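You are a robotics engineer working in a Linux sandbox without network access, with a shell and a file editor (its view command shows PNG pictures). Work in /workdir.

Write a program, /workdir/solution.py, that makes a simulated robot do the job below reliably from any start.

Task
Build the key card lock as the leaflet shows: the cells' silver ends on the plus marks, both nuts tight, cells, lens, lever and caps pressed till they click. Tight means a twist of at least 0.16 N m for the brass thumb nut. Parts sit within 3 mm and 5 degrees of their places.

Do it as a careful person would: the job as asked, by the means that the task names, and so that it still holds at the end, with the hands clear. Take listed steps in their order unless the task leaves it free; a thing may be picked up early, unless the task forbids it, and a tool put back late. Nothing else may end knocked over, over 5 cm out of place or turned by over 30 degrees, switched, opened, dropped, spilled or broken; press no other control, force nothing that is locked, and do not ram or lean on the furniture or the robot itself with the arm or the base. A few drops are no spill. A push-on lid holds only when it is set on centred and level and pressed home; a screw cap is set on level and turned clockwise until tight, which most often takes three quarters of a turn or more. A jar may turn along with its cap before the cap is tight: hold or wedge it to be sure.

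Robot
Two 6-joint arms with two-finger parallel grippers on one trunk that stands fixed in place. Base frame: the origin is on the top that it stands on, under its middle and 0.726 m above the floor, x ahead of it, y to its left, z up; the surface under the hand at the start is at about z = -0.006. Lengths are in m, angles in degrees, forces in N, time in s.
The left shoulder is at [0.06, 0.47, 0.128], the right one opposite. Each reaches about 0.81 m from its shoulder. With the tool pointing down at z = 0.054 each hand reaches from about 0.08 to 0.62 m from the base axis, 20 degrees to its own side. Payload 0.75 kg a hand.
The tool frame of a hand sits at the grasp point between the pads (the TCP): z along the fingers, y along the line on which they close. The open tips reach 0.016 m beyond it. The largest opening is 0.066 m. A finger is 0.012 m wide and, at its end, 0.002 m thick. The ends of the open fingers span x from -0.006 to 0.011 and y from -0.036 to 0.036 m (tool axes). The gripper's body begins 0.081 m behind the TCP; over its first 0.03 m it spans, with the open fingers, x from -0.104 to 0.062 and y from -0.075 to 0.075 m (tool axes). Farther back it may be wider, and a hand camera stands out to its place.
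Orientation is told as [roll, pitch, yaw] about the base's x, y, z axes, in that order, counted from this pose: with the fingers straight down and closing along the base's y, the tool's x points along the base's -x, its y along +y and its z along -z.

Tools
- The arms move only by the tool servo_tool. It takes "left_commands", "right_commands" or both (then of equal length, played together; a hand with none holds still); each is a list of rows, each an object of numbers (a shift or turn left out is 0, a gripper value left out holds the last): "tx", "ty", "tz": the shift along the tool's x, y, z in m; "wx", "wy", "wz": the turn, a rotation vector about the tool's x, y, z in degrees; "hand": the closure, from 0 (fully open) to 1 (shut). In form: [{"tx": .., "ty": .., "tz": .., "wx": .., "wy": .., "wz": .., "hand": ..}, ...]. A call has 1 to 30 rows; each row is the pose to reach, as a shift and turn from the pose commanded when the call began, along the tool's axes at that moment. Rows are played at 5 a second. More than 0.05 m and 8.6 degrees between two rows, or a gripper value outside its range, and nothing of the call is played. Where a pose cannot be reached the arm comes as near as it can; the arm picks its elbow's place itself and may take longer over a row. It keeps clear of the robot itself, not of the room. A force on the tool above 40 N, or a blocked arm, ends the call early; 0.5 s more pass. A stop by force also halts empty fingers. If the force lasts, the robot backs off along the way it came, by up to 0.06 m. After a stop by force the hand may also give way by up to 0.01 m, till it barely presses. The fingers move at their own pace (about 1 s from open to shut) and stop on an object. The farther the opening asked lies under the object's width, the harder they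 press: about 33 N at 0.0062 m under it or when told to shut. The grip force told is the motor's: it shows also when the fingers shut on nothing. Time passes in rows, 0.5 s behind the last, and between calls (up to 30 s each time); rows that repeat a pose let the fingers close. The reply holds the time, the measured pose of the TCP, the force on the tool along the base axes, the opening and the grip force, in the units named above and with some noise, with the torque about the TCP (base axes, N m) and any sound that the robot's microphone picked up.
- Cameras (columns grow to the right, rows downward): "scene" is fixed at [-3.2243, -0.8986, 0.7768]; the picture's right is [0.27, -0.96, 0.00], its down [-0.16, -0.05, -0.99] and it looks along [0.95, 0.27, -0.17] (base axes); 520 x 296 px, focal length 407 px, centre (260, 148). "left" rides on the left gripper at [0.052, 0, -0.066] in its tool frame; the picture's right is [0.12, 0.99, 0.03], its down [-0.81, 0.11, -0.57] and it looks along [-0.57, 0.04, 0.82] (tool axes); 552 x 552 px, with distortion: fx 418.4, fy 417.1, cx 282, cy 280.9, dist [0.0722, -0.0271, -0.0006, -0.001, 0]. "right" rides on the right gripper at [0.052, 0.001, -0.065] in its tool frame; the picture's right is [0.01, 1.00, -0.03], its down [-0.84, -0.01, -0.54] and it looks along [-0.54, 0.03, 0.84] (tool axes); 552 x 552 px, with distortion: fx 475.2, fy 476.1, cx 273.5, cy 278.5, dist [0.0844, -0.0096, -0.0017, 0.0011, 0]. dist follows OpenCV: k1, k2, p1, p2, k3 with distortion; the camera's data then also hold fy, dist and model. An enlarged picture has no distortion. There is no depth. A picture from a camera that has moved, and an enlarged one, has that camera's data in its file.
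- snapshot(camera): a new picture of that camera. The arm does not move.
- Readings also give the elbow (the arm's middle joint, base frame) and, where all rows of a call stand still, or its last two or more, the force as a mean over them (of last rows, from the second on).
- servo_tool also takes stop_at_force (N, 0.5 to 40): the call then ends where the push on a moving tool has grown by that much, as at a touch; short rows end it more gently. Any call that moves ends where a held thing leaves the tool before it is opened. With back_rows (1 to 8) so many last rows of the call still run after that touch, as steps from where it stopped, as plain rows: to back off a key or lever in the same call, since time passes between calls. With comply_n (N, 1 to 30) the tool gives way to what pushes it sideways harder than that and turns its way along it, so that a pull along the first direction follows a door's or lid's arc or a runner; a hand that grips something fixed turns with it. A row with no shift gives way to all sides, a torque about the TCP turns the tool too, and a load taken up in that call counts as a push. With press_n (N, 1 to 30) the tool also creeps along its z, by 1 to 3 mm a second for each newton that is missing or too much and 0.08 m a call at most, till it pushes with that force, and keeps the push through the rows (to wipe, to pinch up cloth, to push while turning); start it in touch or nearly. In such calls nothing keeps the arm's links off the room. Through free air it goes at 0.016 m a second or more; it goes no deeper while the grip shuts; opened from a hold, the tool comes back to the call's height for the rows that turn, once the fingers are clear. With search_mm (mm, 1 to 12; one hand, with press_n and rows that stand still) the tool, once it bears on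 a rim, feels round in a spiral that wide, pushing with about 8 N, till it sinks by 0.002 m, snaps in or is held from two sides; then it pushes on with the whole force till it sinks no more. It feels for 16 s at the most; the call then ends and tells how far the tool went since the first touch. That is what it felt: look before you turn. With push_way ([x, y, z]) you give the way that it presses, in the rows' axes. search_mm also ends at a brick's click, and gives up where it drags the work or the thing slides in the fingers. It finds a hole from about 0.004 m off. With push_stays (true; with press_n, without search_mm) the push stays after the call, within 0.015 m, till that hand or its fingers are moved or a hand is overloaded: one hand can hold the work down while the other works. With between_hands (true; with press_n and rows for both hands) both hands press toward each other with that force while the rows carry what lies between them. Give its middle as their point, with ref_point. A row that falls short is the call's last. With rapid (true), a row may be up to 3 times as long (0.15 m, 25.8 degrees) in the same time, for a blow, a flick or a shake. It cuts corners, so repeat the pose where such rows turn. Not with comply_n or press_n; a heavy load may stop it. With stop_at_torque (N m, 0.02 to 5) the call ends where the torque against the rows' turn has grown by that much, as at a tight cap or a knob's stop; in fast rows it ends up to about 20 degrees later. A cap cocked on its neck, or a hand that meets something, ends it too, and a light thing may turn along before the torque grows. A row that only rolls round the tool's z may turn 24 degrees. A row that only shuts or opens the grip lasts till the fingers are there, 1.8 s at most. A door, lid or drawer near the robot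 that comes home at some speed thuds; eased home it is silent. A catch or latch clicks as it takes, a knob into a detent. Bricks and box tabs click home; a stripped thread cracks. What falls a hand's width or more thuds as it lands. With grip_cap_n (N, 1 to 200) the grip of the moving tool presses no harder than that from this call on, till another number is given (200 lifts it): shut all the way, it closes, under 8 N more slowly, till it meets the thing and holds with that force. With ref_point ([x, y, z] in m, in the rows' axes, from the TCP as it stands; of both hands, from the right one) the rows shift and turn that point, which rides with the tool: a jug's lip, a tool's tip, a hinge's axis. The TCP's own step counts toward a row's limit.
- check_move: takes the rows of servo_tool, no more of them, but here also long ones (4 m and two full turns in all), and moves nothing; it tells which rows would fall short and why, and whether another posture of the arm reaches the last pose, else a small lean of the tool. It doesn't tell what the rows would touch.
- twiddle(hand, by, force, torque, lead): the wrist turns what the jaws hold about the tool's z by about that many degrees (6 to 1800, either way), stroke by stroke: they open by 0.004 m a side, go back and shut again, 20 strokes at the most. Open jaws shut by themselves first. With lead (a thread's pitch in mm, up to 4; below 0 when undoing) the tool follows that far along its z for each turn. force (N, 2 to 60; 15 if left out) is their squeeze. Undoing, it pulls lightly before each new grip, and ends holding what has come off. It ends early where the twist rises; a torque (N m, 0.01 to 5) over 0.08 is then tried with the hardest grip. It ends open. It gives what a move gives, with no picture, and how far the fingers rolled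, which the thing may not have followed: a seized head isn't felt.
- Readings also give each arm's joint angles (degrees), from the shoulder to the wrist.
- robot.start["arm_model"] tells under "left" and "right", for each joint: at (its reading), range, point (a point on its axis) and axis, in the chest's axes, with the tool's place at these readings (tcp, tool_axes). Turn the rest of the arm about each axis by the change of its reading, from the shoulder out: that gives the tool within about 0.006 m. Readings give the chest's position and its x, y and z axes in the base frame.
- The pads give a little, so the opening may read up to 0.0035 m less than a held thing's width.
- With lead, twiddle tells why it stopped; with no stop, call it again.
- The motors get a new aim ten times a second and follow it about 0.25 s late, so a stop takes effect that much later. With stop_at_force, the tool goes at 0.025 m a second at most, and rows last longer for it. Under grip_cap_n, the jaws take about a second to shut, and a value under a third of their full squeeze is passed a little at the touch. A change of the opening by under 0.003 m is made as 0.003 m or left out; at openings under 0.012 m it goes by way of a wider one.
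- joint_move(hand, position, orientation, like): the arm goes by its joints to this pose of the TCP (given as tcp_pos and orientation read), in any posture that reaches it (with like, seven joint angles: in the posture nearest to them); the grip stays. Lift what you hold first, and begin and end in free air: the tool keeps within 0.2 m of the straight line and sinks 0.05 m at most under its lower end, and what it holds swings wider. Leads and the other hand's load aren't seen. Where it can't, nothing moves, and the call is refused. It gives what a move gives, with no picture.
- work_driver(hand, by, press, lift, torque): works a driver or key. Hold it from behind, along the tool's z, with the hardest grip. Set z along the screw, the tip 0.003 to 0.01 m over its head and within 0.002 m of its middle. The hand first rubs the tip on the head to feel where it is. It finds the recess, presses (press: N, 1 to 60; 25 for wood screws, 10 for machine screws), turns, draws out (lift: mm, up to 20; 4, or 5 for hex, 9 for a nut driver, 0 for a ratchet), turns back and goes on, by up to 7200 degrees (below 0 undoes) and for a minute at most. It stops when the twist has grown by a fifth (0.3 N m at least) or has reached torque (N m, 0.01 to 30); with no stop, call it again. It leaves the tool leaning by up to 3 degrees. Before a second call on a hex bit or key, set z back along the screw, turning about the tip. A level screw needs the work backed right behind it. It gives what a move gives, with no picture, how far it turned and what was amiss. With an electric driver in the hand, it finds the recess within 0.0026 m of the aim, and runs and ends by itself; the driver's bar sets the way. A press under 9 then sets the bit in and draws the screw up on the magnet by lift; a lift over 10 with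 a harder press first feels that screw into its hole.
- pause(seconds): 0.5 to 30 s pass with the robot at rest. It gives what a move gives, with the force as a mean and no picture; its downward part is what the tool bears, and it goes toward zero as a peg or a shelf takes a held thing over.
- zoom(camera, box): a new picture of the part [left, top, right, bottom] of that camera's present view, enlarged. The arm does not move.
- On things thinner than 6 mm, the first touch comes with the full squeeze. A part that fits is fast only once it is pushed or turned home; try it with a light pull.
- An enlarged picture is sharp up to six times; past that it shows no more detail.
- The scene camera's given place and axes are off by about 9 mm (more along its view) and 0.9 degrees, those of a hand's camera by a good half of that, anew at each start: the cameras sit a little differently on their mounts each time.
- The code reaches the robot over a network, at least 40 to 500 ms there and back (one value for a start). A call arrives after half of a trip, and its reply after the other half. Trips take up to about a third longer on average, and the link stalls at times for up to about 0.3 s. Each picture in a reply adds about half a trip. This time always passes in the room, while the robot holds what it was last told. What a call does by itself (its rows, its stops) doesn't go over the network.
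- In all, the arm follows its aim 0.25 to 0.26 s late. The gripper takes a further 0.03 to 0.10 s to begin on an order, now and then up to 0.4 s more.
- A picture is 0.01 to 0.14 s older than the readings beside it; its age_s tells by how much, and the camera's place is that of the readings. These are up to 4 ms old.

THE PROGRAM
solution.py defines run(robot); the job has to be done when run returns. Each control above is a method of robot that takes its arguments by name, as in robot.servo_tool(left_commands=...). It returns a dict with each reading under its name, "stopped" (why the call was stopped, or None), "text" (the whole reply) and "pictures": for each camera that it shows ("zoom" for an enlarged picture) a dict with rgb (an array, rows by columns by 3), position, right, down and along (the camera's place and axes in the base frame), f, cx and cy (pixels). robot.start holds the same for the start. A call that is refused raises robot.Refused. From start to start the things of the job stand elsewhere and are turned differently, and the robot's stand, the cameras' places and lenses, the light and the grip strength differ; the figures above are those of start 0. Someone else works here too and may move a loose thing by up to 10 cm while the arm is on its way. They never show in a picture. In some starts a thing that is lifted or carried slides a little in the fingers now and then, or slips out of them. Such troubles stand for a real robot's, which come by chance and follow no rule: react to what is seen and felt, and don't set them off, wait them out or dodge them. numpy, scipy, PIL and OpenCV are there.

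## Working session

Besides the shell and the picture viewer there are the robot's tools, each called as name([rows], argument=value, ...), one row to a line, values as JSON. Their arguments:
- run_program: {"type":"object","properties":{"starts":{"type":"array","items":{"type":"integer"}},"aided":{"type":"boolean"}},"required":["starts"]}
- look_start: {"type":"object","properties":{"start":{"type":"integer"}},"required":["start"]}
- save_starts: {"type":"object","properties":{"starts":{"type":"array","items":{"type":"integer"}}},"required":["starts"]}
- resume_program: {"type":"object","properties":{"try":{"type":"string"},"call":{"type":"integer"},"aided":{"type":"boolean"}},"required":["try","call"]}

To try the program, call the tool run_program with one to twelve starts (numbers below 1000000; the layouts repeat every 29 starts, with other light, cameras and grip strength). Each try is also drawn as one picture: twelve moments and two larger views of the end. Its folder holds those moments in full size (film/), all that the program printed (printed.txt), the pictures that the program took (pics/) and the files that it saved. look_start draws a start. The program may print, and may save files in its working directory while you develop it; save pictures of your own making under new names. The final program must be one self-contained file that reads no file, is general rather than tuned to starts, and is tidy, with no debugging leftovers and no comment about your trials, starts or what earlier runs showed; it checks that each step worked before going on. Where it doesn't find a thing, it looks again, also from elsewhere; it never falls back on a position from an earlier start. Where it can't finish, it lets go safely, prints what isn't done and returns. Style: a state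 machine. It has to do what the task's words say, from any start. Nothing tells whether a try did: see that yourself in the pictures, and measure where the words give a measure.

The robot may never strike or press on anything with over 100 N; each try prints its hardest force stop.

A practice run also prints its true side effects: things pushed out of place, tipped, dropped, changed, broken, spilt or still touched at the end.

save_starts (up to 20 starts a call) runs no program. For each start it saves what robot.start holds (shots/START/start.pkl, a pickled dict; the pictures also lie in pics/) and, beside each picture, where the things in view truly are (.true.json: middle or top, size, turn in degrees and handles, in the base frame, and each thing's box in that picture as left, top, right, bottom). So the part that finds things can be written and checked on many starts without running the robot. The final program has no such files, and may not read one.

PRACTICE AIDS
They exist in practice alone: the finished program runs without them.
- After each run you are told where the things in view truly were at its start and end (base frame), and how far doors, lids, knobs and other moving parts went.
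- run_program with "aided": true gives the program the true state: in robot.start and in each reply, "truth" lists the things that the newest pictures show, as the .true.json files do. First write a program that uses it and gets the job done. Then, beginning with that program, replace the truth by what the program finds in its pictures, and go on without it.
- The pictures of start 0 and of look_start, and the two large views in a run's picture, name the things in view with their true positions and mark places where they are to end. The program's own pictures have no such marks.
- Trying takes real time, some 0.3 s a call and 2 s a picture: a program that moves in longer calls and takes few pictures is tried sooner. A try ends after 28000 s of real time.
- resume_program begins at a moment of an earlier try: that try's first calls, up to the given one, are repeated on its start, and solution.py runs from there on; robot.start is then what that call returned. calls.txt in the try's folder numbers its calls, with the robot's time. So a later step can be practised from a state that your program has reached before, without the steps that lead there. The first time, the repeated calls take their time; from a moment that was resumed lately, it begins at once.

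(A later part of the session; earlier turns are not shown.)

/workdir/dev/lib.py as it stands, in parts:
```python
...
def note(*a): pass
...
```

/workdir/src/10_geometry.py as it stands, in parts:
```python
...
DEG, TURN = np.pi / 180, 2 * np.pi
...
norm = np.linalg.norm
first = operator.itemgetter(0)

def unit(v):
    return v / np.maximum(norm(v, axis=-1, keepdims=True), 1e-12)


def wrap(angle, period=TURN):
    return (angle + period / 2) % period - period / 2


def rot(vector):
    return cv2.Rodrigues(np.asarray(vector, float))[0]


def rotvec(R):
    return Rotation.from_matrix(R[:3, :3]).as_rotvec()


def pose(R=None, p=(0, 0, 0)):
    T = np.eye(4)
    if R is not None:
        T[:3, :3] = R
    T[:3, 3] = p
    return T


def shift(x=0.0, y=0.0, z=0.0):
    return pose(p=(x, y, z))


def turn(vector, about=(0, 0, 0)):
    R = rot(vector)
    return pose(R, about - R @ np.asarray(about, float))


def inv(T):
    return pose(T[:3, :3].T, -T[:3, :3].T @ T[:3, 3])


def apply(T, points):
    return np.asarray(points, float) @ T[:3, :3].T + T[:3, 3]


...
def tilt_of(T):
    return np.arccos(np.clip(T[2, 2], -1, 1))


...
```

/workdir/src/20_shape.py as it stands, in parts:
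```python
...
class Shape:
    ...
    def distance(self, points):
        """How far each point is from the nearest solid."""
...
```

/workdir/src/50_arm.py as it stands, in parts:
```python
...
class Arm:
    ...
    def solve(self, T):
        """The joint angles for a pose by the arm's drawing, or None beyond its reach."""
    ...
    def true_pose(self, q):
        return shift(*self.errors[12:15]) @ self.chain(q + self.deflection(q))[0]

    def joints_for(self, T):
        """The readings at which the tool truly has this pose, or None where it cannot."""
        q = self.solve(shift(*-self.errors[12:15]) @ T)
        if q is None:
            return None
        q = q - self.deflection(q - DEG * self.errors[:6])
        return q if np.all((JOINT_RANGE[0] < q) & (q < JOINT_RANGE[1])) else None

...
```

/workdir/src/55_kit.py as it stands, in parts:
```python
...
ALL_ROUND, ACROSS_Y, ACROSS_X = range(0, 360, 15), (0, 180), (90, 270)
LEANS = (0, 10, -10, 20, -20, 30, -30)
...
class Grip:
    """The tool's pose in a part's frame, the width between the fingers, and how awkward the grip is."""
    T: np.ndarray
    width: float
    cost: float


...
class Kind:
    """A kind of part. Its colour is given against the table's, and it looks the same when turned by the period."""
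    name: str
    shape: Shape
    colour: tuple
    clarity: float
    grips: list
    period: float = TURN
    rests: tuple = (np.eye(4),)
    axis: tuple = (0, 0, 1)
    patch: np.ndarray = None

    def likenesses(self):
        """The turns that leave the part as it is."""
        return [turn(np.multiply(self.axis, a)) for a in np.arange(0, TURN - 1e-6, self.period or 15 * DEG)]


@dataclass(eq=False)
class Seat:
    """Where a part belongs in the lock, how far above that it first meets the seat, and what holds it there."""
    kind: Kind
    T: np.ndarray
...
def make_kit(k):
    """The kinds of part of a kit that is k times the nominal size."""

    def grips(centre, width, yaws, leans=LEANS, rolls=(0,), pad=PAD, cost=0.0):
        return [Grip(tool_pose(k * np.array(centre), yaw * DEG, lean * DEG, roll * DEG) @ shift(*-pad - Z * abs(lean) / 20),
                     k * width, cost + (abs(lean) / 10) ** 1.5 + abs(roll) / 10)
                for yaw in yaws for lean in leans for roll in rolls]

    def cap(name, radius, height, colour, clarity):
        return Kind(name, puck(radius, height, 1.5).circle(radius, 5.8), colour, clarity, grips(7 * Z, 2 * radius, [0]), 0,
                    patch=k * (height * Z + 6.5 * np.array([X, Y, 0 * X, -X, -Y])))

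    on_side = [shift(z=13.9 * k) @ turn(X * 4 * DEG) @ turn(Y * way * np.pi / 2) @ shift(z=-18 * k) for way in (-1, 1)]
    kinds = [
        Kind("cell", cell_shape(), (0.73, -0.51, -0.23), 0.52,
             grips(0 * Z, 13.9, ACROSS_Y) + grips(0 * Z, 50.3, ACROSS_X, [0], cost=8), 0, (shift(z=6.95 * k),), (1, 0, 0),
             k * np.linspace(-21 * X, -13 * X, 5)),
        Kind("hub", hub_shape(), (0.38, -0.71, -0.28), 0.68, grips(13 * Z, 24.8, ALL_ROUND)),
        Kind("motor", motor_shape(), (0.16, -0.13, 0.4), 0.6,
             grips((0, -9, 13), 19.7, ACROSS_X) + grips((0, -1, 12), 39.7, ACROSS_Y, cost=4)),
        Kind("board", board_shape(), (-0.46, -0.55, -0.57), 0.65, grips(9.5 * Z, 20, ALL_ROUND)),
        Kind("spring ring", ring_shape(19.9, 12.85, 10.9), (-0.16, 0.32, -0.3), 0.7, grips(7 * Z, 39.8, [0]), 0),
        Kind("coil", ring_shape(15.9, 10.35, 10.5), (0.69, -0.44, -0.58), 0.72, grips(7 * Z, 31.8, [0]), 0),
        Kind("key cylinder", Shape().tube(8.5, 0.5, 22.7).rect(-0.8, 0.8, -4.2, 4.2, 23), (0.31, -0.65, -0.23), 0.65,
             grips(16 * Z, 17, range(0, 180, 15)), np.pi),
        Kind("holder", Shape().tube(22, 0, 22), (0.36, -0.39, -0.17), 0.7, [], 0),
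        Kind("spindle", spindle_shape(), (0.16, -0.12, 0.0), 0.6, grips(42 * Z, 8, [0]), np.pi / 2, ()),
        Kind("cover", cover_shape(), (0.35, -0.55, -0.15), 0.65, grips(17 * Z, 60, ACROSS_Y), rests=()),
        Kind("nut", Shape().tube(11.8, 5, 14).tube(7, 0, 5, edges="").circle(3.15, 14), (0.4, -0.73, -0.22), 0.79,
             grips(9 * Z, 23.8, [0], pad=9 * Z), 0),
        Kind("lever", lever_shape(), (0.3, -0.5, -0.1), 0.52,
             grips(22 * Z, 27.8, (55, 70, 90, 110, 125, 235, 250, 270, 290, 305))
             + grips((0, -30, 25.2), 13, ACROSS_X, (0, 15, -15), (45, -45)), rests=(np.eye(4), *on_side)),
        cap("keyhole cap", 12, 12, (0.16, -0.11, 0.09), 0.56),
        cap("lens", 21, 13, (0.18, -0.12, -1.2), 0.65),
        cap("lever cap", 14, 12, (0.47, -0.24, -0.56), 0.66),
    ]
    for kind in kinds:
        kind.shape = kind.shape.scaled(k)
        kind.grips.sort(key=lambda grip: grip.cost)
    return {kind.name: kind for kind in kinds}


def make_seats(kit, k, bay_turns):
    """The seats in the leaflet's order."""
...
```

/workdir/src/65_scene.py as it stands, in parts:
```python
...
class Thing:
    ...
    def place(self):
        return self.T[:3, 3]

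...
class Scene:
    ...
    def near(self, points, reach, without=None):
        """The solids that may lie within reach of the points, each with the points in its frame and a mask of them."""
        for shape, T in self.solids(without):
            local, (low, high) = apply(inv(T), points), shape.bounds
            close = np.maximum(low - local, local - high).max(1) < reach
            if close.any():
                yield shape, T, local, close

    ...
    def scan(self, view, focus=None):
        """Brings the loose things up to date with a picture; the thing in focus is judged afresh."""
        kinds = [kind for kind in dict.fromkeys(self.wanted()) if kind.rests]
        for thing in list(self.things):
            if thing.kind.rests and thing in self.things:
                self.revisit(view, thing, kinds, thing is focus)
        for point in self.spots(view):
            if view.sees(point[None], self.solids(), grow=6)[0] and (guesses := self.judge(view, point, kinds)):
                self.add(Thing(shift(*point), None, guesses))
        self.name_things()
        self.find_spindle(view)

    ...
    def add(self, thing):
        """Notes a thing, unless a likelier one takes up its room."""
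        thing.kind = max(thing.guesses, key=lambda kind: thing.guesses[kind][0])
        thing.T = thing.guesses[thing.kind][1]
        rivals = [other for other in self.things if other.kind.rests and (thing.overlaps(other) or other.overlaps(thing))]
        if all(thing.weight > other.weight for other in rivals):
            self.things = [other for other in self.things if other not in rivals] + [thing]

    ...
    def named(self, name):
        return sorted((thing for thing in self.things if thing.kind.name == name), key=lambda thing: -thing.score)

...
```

```bash
cd /workdir; cat > src/70_plan.py <<'E'
# ---------------------------------------------------------------- planning

HOVER = 55.0
WALLS = np.array([720.0, 650.0])


@dataclass
class Hold:
    """How a grip is taken at one place: what it costs, the part's pose, and how far the fingers open there."""
    cost: float = np.inf
    T: np.ndarray = None
    gap: float = 0.0


@dataclass
class Move:
    """One carry of a thing, either to its seat or to another place on the table."""
    cost: float = np.inf
    arm: Arm = None
    grip: Grip = None
    source: Hold = None
    target: Hold = None
    thing: Thing = None
    seat: Seat = None


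def excess(value, limit, scale):
    return (max(value - limit, 0) / scale) ** 2


def posture_cost(arm, T):
    """How awkward a pose of the tool is for the arm."""
    q = arm.solve(T)
    if q is None:
        return np.inf
    q = q - DEG * arm.errors[:6]
    if np.any(q < JOINT_RANGE[0] + 4 * DEG) or np.any(q > JOINT_RANGE[1] - 4 * DEG):
        return np.inf
    _, _, elbow, twist, wrist, roll = np.abs(q) / DEG
    return (excess(45, elbow, 10) + excess(elbow, 150, 8) + excess(twist, 60, 20) + excess(35, wrist, 8)
            + excess(roll, 152, 6))


def room_cost(scene, balls, without=None):
    """How cramped a place is for the arm that these balls fill."""
    balls = balls + np.outer(balls[:, 3] > 10, (0, 0, 0, 6))
    above = (balls[:, 2] - balls[:, 3]).min() - scene.table
    overhang = (balls[:, :2] + balls[:, 3:] - WALLS).max()
    return excess(5, scene.clearance(balls, without, 5), 2) + excess(0, above, 1) + excess(overhang, 0, 25)


class Station:
    """A thing at one pose, and the best way to take each grip on it there."""

    def __init__(self, scene, thing, T, seat=None):
        self.scene, self.thing, self.seat = scene, thing, seat
        self.poses = [T @ likeness for likeness in thing.kind.likenesses()]
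        self.postures, self.hold = functools.cache(self.postures), functools.cache(self.hold)

    def postures(self, arm, grip):
        found, height = [(np.inf, None)], self.seat.depth + 30 if self.seat else HOVER
        for T in self.poses:
            tool = T @ grip.T
            lean = np.pi - tilt_of(tool)
            if lean < 58 * DEG:
                found.append(((lean / (10 * DEG)) ** 1.5 + 8 * abs(tool[2, 1]) + posture_cost(arm, tool)
                              + 0.3 * posture_cost(arm, shift(z=height) @ tool), T))
        return sorted(found, key=first)

    def room(self, arm, grip, T):
        """The best opening of the fingers for a grip at one pose."""
        q, best = arm.joints_for(T @ grip.T), Hold()
        for side, cost in ((3.5, 0), (2, 1)) if self.seat else ((7, 0), (4.5, 1.5), (2.5, 5)):
            if q is not None and cost < best.cost:
                gap = min(grip.width + 2 * side, WIDEST)
                cost += room_cost(self.scene, arm.balls(q, gap), self.thing)
                best = Hold(cost, T, gap) if cost < best.cost else best
        eye = (shift(z=HOVER) @ T @ grip.T @ arm.mount)[:3, 3]
        sight = np.c_[np.linspace(apply(T @ grip.T, PAD), eye, 12)[1:], np.zeros(11)]
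        best.cost += 6 * (self.scene.clearance(sight, self.thing, 2) < 2)
        return best

    def hold(self, arm, grip):
        best = Hold()
        for cost, T in self.postures(arm, grip):
            if cost < best.cost:
                hold = self.room(arm, grip, T)
                hold.cost += cost
                best = min(best, hold, key=price)
        return best


def best_move(arms, source, target, bound=np.inf):
    """The cheapest way from one station to another, if there is one below the bound."""
    best = Move(bound)
    for grip, arm in itertools.product(source.thing.kind.grips, arms):
        if (grip.cost + source.postures(arm, grip)[0][0] < best.cost
                and grip.cost + source.postures(arm, grip)[0][0] + target.postures(arm, grip)[0][0] < best.cost):
            holds = source.hold(arm, grip), target.hold(arm, grip)
            cost = grip.cost + holds[0].cost + holds[1].cost
            best = min(best, Move(cost, arm, grip, *holds, source.thing, target.seat), key=price)
    return best if best.arm else Move()


def free_places(scene, arms, thing):
    """Poses on the table where the thing could be put down with room all round, and that either arm reaches well."""
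    kind = thing.kind
    grid = np.array([(x, y, scene.table + 12) for x in range(70, 481, 20) for y in range(-420, 421, 20)])
    room = np.full(len(grid), 70.0)
    for shape, _, local, close in scene.near(grid, 70, thing):
        room[close] = np.minimum(room[close], shape.distance(local[close]))
    left, right = (np.abs(norm(grid[:, :2] - arm.shoulder[:2], axis=1) - 370) for arm in arms)
    turning = kind.period or TURN * (kind.axis[2] == 0) or 1e-3
    for far in (np.maximum(left, right), left, right):
        worth = room - np.square(np.maximum(far - 80, 0) / 18)
        for _ in range(2):
            point = grid[np.argmax(worth)]
            worth[norm(grid - point, axis=1) < 70] = -np.inf
            for yaw in np.arange(0, turning, 45 * DEG):
                T = pose(rot(Z * yaw), (*point[:2], scene.table)) @ kind.rests[0]
                points = apply(T, kind.shape.core)
                if scene.clearance(np.c_[points, np.zeros(len(points))], thing) > 15:
                    yield T


def plan_move(scene, arms, thing, seat, detour_cost):
    """The next carry that gets the thing to its seat: straight there, or first to a place for another grip."""
    source, target = Station(scene, thing, thing.T), Station(scene, thing, scene.lock @ seat.T, seat)
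    best = best_move(arms, source, target)
    if best.cost > detour_cost and thing.kind.rests:
        floor = detour_cost + (best_move(arms, source, source).cost + best_move(arms, target, target).cost) / 2
        for T in free_places(scene, arms, thing):
            if best.cost < floor + 3:
                break
            stop = Station(scene, thing, T)
            rest = detour_cost + best_move(arms, stop, target, best.cost - detour_cost).cost
            move = best_move(arms, source, stop, best.cost - rest) if rest < best.cost else Move()
            move.cost += rest
            best = min(best, move, key=price)
    return best


def raised(arm, q, height):
    """Readings that put the tool higher up, and nearer to the shoulder where it must be."""
    T = arm.true_pose(q)
    inward = unit((arm.shoulder - T[:3, 3]) * (1, 1, 0))
    for pull in (0, 40, -40, 90, -90, 160):
        there = shift(*pull * inward + height * Z) @ T
        if posture_cost(arm, there) < 12 and (found := arm.joints_for(there)) is not None:
            return found
    return tucked(q)


def tucked(q):
    """Readings with the hand drawn in high above the table, on the same side and with the same roll."""
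    return np.r_[q[0], np.array([-20, 105, 0, 95]) * DEG, q[5]]


def plan_route(scene, arm, q, load):
    """Readings to pass on the way to q, such that the arm and its load (points of the tool) keep clear of things."""

    def clearance(q):
        points = apply(arm.true_pose(q), load)
        balls = np.r_[arm.balls(q, arm.gap), np.c_[points, np.zeros(len(points))]]
        overhang = (balls[:, :2] + balls[:, 3:] - WALLS).max()
        return min(scene.clearance(balls, None, 25), (balls[:, 2] - balls[:, 3]).min() - scene.table, 20 - overhang / 3)

    def length(a, b):
        return norm((b - a) * (500, 500, 400, 250, 250, 180))

    def routes():
        yield []
        for height in (50, 110, 190):
            ends = [raised(arm, end, height) for end in (arm.q, q)]
            yield from (ends[:1], ends[1:], ends)
            yield [ends[0], tucked(arm.q), tucked(q), ends[1]]

    start, end, best = clearance(arm.q), clearance(q), (-np.inf, [])
    for route in routes():
        stops = [arm.q, *route, q]
        path = np.vstack([np.linspace(a, b, 3 + int(length(a, b) / 25))[1:] for a, b in itertools.pairwise(stops)])
        spare = np.inf
        for k, here in enumerate(path):
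            spare = min(spare, clearance(here) - min(18, start - 2 + 2 * k, end - 2 + 2 * (len(path) - k - 2)))
            if spare < best[0]:
                break
        best = max(best, (spare, stops), key=first)
        if spare > 0:
            break
    note("   route", len(best[1]) - 2, best[0])
    return [here for a, b in itertools.pairwise(best[1]) for here in np.linspace(a, b, 2 + int(abs(b[0] - a[0]) / 1.3))[1:]]


E
python - <<'E'
p='/workdir/src/10_geometry.py'; s=open(p).read()
s=s.replace("first = operator.itemgetter(0)","first, price = operator.itemgetter(0), operator.attrgetter(\"cost\")")
open(p,'w').write(s)
p='/workdir/src/55_kit.py'; s=open(p).read()
s=s.replace('''                     k * width, cost + (abs(lean) / 10) ** 1.5 + abs(roll) / 10)
                for yaw in yaws for lean in leans for roll in rolls]''','''                     k * width, cost) for lean in leans for yaw in yaws for roll in rolls]''')
s=s.replace("        kind.grips.sort(key=lambda grip: grip.cost)\n","")
s=s.replace('''        return [turn(np.multiply(self.axis, a)) for a in np.arange(0, TURN - 1e-6, self.period or 15 * DEG)]
''','''        return [turn(np.multiply(self.axis, a)) for a in np.arange(0, TURN - 1e-6, self.period or 15 * DEG)]

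    def nearest(self, T, other):
        """The likeness of the pose T that is turned most like the other pose."""
        angle = rotvec(inv(T) @ other) @ self.axis
        return T @ turn(np.multiply(self.axis, angle - wrap(angle, self.period) if self.period else angle))
''')
open(p,'w').write(s)
E
cat > dev/t_plan.py <<'E'
from lib import *
for st in sys.argv[1:]:
    sc,A=pickle.load(open(f'/tmp/scene{st}.pkl','rb')); arms=list(A.values()); out=[]
    old=sc.things; sc.kit=make_kit(sc.scale); sc.seats=make_seats(sc.kit,sc.scale,[0]*4)
    for t in old: t.guesses={sc.kit[k.name]:g for k,g in t.guesses.items()}; t.kind=sc.kit[t.kind.name]
    sc.things=[t for t in old if t.score>.5]; t0=time.process_time()
    for seat in sc.seats:
        for hop in range(3):
            t=time.process_time()
            m=min((plan_move(sc,arms,th,seat,14+30*hop) for th in sc.named(seat.kind.name)[:1]),key=price,default=Move())
            out.append(f"{seat.kind.name[:6]}:{m.arm.name[0] if m.arm else '-'}{m.cost:.0f}"+(f'({time.process_time()-t:.0f}s)' if time.process_time()-t>1 else '')+('' if m.seat else '>'))
            if not m.arm: break
            if m.seat: sc.things.remove(m.thing); break
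            m.thing.T=m.target.T
        seat.found=seat.T
    print(st,*out,'%.0fs'%(time.process_time()-t0))
E
cd dev; python t_plan.py 0 1 3 4 7 12 15 18 23 34 35
```

```text
0 cell:r14 cell:l3 cell:l3 cell:l3 hub:r2 motor:l4 board:l0 spring:l0 coil:r2 key cy:l1 spindl:r0 cover:l0 nut:r15> nut:l1 nut:r1 lever:r43 keyhol:r2 lens:r2 lever :r0 3s
1 cell:r16 cell:l2 cell:-inf> cell:-inf> hub:r1 motor:r2 board:l0 spring:l1 coil:r1 key cy:r0 spindl:-inf> cover:r0 nut:l13 nut:r1 lever:r119(1s)> lever:r0 keyhol:l4 lens:l2 lever :l0 3s
3 cell:l2 cell:l2 cell:r2 cell:l3 hub:l5 motor:l2 board:l0 spring:r0 coil:-inf> key cy:r0 spindl:r0 cover:-inf> nut:r5 nut:r0 lever:r1515> lever:r0 keyhol:r1 lens:r5(1s) lever :l6 3s
4 cell:l3 cell:l3 cell:l3 cell:-inf> hub:r2 motor:l17 board:l2 spring:l10 coil:r2 key cy:r1 spindl:r0 cover:r0 nut:r1 nut:r9 lever:-inf> keyhol:r2 lens:r3 lever :r2 2s
7 cell:r22(1s)> cell:l1 cell:l1 cell:l1 cell:r6 hub:l1 motor:l1 board:l0 spring:l0 coil:r2 key cy:r0 spindl:r0 cover:l0 nut:r14> nut:l0 nut:r1 lever:r42 keyhol:r2 lens:l1 lever :l0 3s
12 cell:l3 cell:l5 cell:l4 cell:r5 hub:r2 motor:l3 board:l0 spring:r0 coil:r2 key cy:r1 spindl:r0 cover:l0 nut:l1 nut:r3 lever:r32 keyhol:r2 lens:l3 lever :r0 2s
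15 cell:l2 cell:l2 cell:r7 cell:r5 hub:l2 motor:r1 board:l0 spring:r0 coil:l2 key cy:r0 spindl:r0 cover:l0 nut:l1 nut:r3 lever:r0 keyhol:l5 lens:l2 lever :r0 2s
18 cell:r25 cell:r9 cell:r2 cell:l2 hub:l9 motor:l10 board:l0 spring:r0 coil:r2 key cy:r11(1s) spindl:r0 cover:r6 nut:l1 nut:r1 lever:r0 keyhol:r2 lens:l3 lever :l11 4s
23 cell:l3 cell:l3 cell:l3 cell:l3 hub:r2 motor:r11 board:l0 spring:r1 coil:l5 key cy:r1 spindl:r0 cover:l0 nut:r15> nut:l1 nut:l7 lever:r47(1s) keyhol:l5 lens:r2 lever :r0 4s
34 cell:r8 cell:l2 cell:l4 cell:l2 hub:r1 motor:r1 board:l0 spring:l2 coil:r1 key cy:r0 spindl:r0 cover:l2 nut:r13 nut:l11 lever:r688(1s)> lever:r0 keyhol:l10 lens:r1 lever :r0 2s
35 cell:l1 cell:l1 cell:l1 cell:r10 hub:l1 motor:l2 board:l0 spring:r0 coil:l1 key cy:r0 spindl:r0 cover:l0 nut:r14> nut:l0 nut:r0 lever:r32 keyhol:r1 lens:l1 lever :r0 2s
```

```bash
cd /workdir/dev; ls ../shots/3 ../shots/3/pics; cat > v1.py <<'E'
from lib import *
for st in range(40):
    TT={}
    for f in glob.glob(f'../shots/{st}/**/*.true.json',recursive=True):
        d=json.load(open(f)); d=d if isinstance(d,list) else d.get('things',d)
        for t in d: TT[t['name']]=t
    o=[]
    for n in ('lock cover','door lever'):
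        if n in TT:
            t=TT[n]; c=np.array(t.get('centre',t.get('middle')))*1e3; o.append(f"{n[5:]} {c[:2].round()} r={np.hypot(c[0]-60,470-abs(c[1])):.0f} yaw {t.get('yaw')} t{t.get('tilt')}")
    print(st,*o)
for st in (1,3,34,4):
    sc,A=pickle.load(open(f'/tmp/scene{st}.pkl','rb'))
    for th in sc.named('lever')[:1]:
        print(st,th.score,th.place,th.T[:3,1]); S=Station(sc,th,th.T); a=A['right']
        for g in th.kind.grips:
            c,T=S.postures(a,g)[0]
            if T is not None:
                b=a.balls(a.joints_for(T@g.T),22); print('  ',round(c),S.hold(a,g).cost,(b[:,2]-b[:,3]).min()-sc.table,sc.clearance(b,th))
E
python v1.py
```

```text
../shots/3:
pics
start.pkl

../shots/3/pics:
000_left.json
000_left.png
000_left.true.json
000_right.json
000_right.png
000_right.true.json
000_scene.json
000_scene.png
000_scene.true.json
0 cover [403.  37.] r=552 yaw -109.0 t0 lever [ 388. -190.] r=431 yaw 177.0 t90
1 cover [391. -48.] r=536 yaw 85.0 t0 lever [ 389. -302.] r=369 yaw 135.0 t90
2 cover [424. 130.] r=498 yaw 101.0 t0 lever [ 455. -149.] r=509 yaw 89.0 t90
3 cover [317. -72.] r=474 yaw -79.0 t0 lever [ 494. -271.] r=477 yaw -179.0 t90
4 cover [373. -37.] r=534 yaw -91.0 t0 lever [ 174. -166.] r=325 yaw 80.0 t90
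5 cover [434.  11.] r=592 yaw -82.0 t0 lever [ 406. -327.] r=374 yaw 43.0 t90
6 cover [353.  57.] r=506 yaw -102.0 t0
7 cover [375.  22.] r=548 yaw -95.0 t0 lever [  77. -290.] r=181 yaw -81.0 t90
8 cover [428.  80.] r=536 yaw -101.0 t0 lever [ 364. -193.] r=411 yaw -100.0 t90
9 cover [447. -19.] r=594 yaw -81.0 t0 lever [ 496. -406.] r=441 yaw -174.0 t90
10 cover [462.  83.] r=558 yaw 78.0 t0 lever [ 526. -397.] r=472 yaw 101.0 t90
11 cover [386. 151.] r=456 yaw -96.0 t0 lever [ 259. -237.] r=306 yaw 175.0 t90
12 cover [410.  33.] r=560 yaw -97.0 t0
13 cover [392.  57.] r=530 yaw 90.0 t0
14 cover [428.  59.] r=552 yaw -93.0 t0 lever [ 566. -233.] r=559 yaw -30.0 t90
15 cover [424. 116.] r=508 yaw 87.0 t0 lever [ 409. -168.] r=462 yaw -180.0 t0
16 cover [380.  10.] r=560 yaw -88.0 t0 lever [ 529. -318.] r=493 yaw -48.0 t90
17 cover [424. -13.] r=584 yaw -80.0 t0
18 cover [373. -18.] r=550 yaw -84.0 t0 lever [ 408. -310.] r=383 yaw -170.0 t0
19 cover [421. -77.] r=534 yaw -81.0 t0
20 cover [459. -41.] r=586 yaw -82.0 t0 lever [  68. -245.] r=225 yaw -179.0 t90
21 cover [377.  26.] r=546 yaw -102.0 t0 lever [ 386. -279.] r=378 yaw -92.0 t90
22 cover [ 460. -104.] r=542 yaw -89.0 t0 lever [  92. -607.] r=141 yaw -12.0 t90
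23 cover [394.  27.] r=555 yaw -91.0 t0 lever [ 392. -287.] r=379 yaw -176.0 t90
24 cover [350. -42.] r=517 yaw -90.0 t0
25 cover [325. -14.] r=527 yaw -90.0 t0 lever [  54. -266.] r=204 yaw -54.0 t90
26 cover [429.  12.] r=588 yaw -84.0 t0 lever [179. -67.] r=420 yaw -176.0 t90
27 cover [402.  84.] r=516 yaw -93.0 t0 lever [ 423. -230.] r=435 yaw 33.0 t90
28 cover [396.  91.] r=506 yaw -102.0 t0 lever [ 307. -165.] r=392 yaw -97.0 t90
29 cover [403.  37.] r=552 yaw -109.0 t0 lever [ 388. -190.] r=431 yaw 177.0 t90
30 cover [391. -48.] r=536 yaw 85.0 t0
31 cover [424. 130.] r=498 yaw 101.0 t0 lever [ 455. -149.] r=509 yaw 89.0 t90
32 cover [317. -72.] r=474 yaw -79.0 t0
33 cover [373. -37.] r=534 yaw -91.0 t0 lever [ 174. -166.] r=325 yaw 80.0 t90
34 cover [434.  11.] r=592 yaw -82.0 t0 lever [ 406. -327.] r=374 yaw 43.0 t90
35 cover [353.  57.] r=506 yaw -102.0 t0 lever [ 328. -227.] r=362 yaw -86.0 t90
36 cover [375.  22.] r=548 yaw -95.0 t0 lever [  77. -290.] r=181 yaw -81.0 t90
37 cover [428.  80.] r=536 yaw -101.0 t0 lever [ 364. -193.] r=411 yaw -100.0 t90
38 cover [447. -19.] r=594 yaw -81.0 t0
39 cover [462.  83.] r=558 yaw 78.0 t0 lever [ 526. -397.] r=472 yaw 101.0 t90
1 0.5486540878866111 [ 407.72 -350.26    7.91] [ 0.67 -0.74  0.07]
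   15 201.18773935921672 -0.47550095759694244 -16.144638231364073
   15 159.40566012673384 -0.26496418692975965 -12.881512689588604
   15 215.59148581450097 0.20085738939347308 -17.23245735431101
   16 90.77343819463628 -0.04962013924130915 -6.156979050895323
   16 89.2340533908681 0.14670323189382017 -5.976873668925663
   15 261.7082694252097 0.4119727498443879 -20.32951935006065
3 0.6488768211549532 [ 542.81 -294.77    9.05] [ 1.   -0.01  0.07]
   15 2392.7822475810567 -3.89805432712933 -86.16739848725061
   15 2293.049367224252 -3.6597222743709317 -84.24240116988325
   16 1638.7259408440163 -3.5100385283602336 -69.34429337734012
   16 1485.8094512053285 -3.298265676582485 -65.3079105169339
   16 1922.0718657527814 -2.9115079315081367 -76.14040941498611
34 0.6383122894508204 [ 354.61 -350.19   11.2 ] [-0.76 -0.65  0.07]
   15 776.6648002066321 0.008793581224907143 -44.13471775849691
   15 786.3351781706298 0.2299820433603621 -44.48439973690898
   15 701.2219568574428 0.7132702324831222 -41.3616277743967
   16 756.076501982905 0.40573872276048917 -43.36680826784453
   16 658.3150299642799 0.6092513594039524 -39.647584410396746
   15 709.5612823255545 0.9416095190960796 -41.694654869698375
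4 0.49003320462253497 [ 160.64 -112.17   13.48] [0.19 0.98 0.07]
   15 126.03560464493857 -1.275449257237021 -15.559437650595942
   15 122.62911078867323 -1.0813661096629446 -15.85434646683133
   15 119.90675736493684 -0.6090729896069575 -15.776598414853051
   16 123.28954555306424 -0.8368149940101723 -15.83453577215177
   16 125.78473731494883 -0.6626092548770615 -16.19230491725881
   15 120.53520879948222 -0.4121830285066501 -15.746827029939746
```

```bash
cd /workdir; python - <<'E'
p='/workdir/src/55_kit.py'; s=open(p).read()
s=s.replace('''    """The tool's pose in a part's frame, the width between the fingers, and how awkward the grip is."""
    T: np.ndarray
    width: float
    cost: float
''','''    """The tool's pose in a part's frame, the width it holds, how awkward it is, and whether it serves at a seat."""
    T: np.ndarray
    width: float
    cost: float
    fits: bool
''')
s=s.replace("pad=PAD, cost=0.0):","pad=PAD, cost=0.0, fits=True):").replace("k * width, cost) for lean","k * width, cost, fits) for lean")
s=s.replace('''grips(9 * Z, 23.8, [0], pad=9 * Z), 0),''','''grips(9 * Z, 23.8, [0], [0], pad=9 * Z) + grips(9 * Z, 23.8, [0], LEANS[1:], fits=False), 0),''')
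s=s.replace('''             + grips((0, -30, 25.2), 13, ACROSS_X, (0, 15, -15), (45, -45)), rests=(np.eye(4), *on_side)),''','''             + grips(bar, 12, ACROSS_X, LEANS, (90, -90), fits=False)
             + grips(bar, 14, ACROSS_X, (0, 15, -15), (45, -45, 52, -52), PAD + Z, fits=False),
             rests=(np.eye(4), *on_side)),''')
s=s.replace("    on_side = [","    bar = (0, -28, 25.2)\n    on_side = [")
s=s.replace("grips(17 * Z, 60, ACROSS_Y), rests=()),","grips(17 * Z, 60, ACROSS_Y), scattered=False),").replace("np.pi / 2, ()),","np.pi / 2, (),\n             scattered=False),")
s=s.replace('''    patch: np.ndarray = None
''','''    patch: np.ndarray = None
    scattered: bool = True

    def yaws(self, pitch):
        """Turns about the vertical that make a difference."""
        return np.arange(0, self.period or TURN * (self.axis[2] == 0) or pitch, pitch)
''')
open(p,'w').write(s)
p='/workdir/src/65_scene.py'; s=open(p).read()
s=s.replace('''            turning = kind.period or TURN * (kind.axis[2] == 0) or 1e-3
            yaws = np.arange(0, turning, (8 if kind.name == "lever" else 15) * DEG)
''','''            yaws = kind.yaws((8 if kind.name == "lever" else 15) * DEG)
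''').replace("if kind.rests]","if kind.scattered]").replace("if thing.kind.rests and","if thing.kind.scattered and").replace("if other.kind.rests and","if other.kind.scattered and")
open(p,'w').write(s)
p='/workdir/src/70_plan.py'; s=open(p).read()
s=s.replace("            if lean < 58 * DEG:","            if lean < 58 * DEG and (grip.fits or not self.seat):")
i=s.index('def free_places'); j=s.index('def raised')
s=s[:i]+'''def free_places(scene, arms, thing, rest):
    """Stations on the table where the thing could be put down with room all round, and that an arm reaches well."""
    grid = np.array([(x, y, scene.table + 12) for x in range(70, 481, 20) for y in range(-440, 441, 20)])
    room = np.full(len(grid), 110.0)
    for shape, _, local, close in scene.near(grid, 110, thing):
        room[close] = np.minimum(room[close], shape.distance(local[close]))
    left, right = (np.abs(norm(grid[:, :2] - arm.shoulder[:2], axis=1) - 350) for arm in arms)
    for far in (np.maximum(left, right), *((left, right) if thing.place[1] > 0 else (right, left))):
        worth = room - np.square(np.maximum(far - 100, 0) / 14)
        for _ in range(2):
            point = grid[np.argmax(worth)]
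            worth[norm(grid - point, axis=1) < 90] = -np.inf
            for yaw in thing.kind.yaws(45 * DEG):
                T = pose(rot(Z * yaw), (*point[:2], scene.table)) @ rest
                if scene.clearance(as_balls(apply(T, thing.kind.shape.core)), thing) > 15:
                    yield Station(scene, thing, T)


def plan_move(scene, arms, thing, seat, detour_cost):
    """The next carry that gets the thing to its seat: straight there, or first to a place for another grip."""

    def via(source, layers, bound):
        if not layers:
            return best_move(arms, source, target, bound)
        best = Move()
        for stop in layers[0]:
            move = best_move(arms, source, stop, bound - detour_cost * len(layers))
            if move.arm:
                move.cost += detour_cost + via(stop, layers[1:], bound - move.cost - detour_cost).cost
                best = min(best, move, key=price)
                bound = min(bound, best.cost - 1.5)
        return best

    kind, layers = thing.kind, []
    start, target = Station(scene, thing, thing.T), Station(scene, thing, scene.lock @ seat.T, seat)
    chosen = via(start, layers, np.inf)
    for rest in kind.rests:
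        if chosen.cost > detour_cost * (len(layers) + 1) and (not layers or rest[2, :3] @ thing.T[2, :3] > 0.9):
            layers.insert(0, list(free_places(scene, arms, thing, rest)))
            chosen = min(chosen, via(start, layers, chosen.cost), key=price)
    return chosen


'''+s[j:]
s=s.replace("np.c_[np.linspace(apply(T @ grip.T, PAD), eye, 12)[1:], np.zeros(11)]","as_balls(np.linspace(apply(T @ grip.T, PAD), eye, 12)[1:])")
s=s.replace('''        points = apply(arm.true_pose(q), load)
        balls = np.r_[arm.balls(q, arm.gap), np.c_[points, np.zeros(len(points))]]
''','''        balls = np.r_[arm.balls(q, arm.gap), as_balls(apply(arm.true_pose(q), load))]
''')
s=s.replace('''def excess(''','''def as_balls(points):
    return np.c_[points, np.zeros(len(points))]


def excess(''')
open(p,'w').write(s)
E
cd dev; sed -i 's/t.score>.5\]/t.score>.485 or not t.kind.scattered]/' t_plan.py; python t_plan.py 0 1 3 4 7 12 15 18 23 34 35
```

```text
0 cell:r14 cell:l3 cell:l3 cell:l3 hub:r2 motor:l4 board:l0 spring:l0 coil:r2 key cy:l1 spindl:r0 cover:l0 nut:r15> nut:l1 nut:r1 lever:r46> lever:r0 keyhol:r2 lens:r2 lever :r0 3s
1 cell:r16 cell:l2 cell:-inf> cell:-inf> hub:r1 motor:r2 board:l0 spring:l1 coil:r1 key cy:r0 spindl:r0 cover:r0 nut:r15> nut:l1 nut:r1 lever:r55(1s)> lever:r0 keyhol:l4 lens:l2 lever :l0 3s
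3 cell:l2 cell:l2 cell:r2 cell:l3 hub:l5 motor:l2 board:l0 spring:r0 coil:-inf> key cy:r0 spindl:r0 cover:r0 nut:r15> nut:l1 nut:r0 lever:r258(3s)> lever:r74> lever:r0 keyhol:r1 lens:r5(1s) lever :l6 6s
4 cell:l3 cell:l3 cell:l3 cell:-inf> hub:r2 motor:l16> motor:r2 board:l2 spring:l10 coil:r2 key cy:r1 spindl:r0 cover:r0 nut:r1 nut:l15> nut:r1 lever:r72(3s)> lever:l75> lever:r0 keyhol:r2 lens:r3 lever :r2 6s
7 cell:r22(2s)> cell:l1 cell:l1 cell:l1 cell:r6 hub:l1 motor:l1 board:l0 spring:l0 coil:r2 key cy:r0 spindl:r0 cover:l0 nut:r14> nut:l0 nut:r1 lever:r47> lever:r0 keyhol:r2 lens:l1 lever :l0 4s
12 cell:l3 cell:l5 cell:l4 cell:r5 hub:r2 motor:l3 board:l0 spring:r0 coil:r2 key cy:r1 spindl:r0 cover:l0 nut:l1 nut:l15> nut:r1 lever:r45> lever:r0 keyhol:r2 lens:l3 lever :r0 2s
15 cell:l2 cell:l2 cell:r7 cell:r5 hub:l2 motor:r1 board:l0 spring:r0 coil:l2 key cy:r0 spindl:r0 cover:l0 nut:l1 nut:r3 lever:r0 keyhol:l5 lens:l2 lever :r0 1s
18 cell:r25(4s) cell:r9 cell:r2 cell:l2 hub:l9 motor:l10 board:l0 spring:r0 coil:r2 key cy:r11(2s) spindl:r0 cover:r6 nut:l1 nut:r1 lever:r0 keyhol:r2 lens:l3 lever :l11 8s
23 cell:l3 cell:l3 cell:l3 cell:l3 hub:r2 motor:r11 board:l0 spring:r1 coil:l5 key cy:r1 spindl:r0 cover:l0 nut:r15> nut:l1 nut:l15> nut:r1 lever:r47(1s)> lever:r0 keyhol:l5 lens:r2 lever :r0 4s
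34 cell:r8 cell:l2 cell:l4 cell:l2 hub:r1 motor:r1 board:l0 spring:l2 coil:r1 key cy:r0 spindl:r0 cover:l2 nut:r15> nut:l1 nut:l14> nut:r0 lever:r59(3s)> lever:r74> lever:r0 keyhol:l10 lens:r1 lever :r0 5s
35 cell:l1 cell:l1 cell:l1 cell:r10 hub:l1 motor:l2 board:l0 spring:r0 coil:l1 key cy:r0 spindl:r0 cover:l0 nut:r14> nut:l0 nut:r0 lever:r45> lever:r0 keyhol:r1 lens:l1 lever :r0 2s
```

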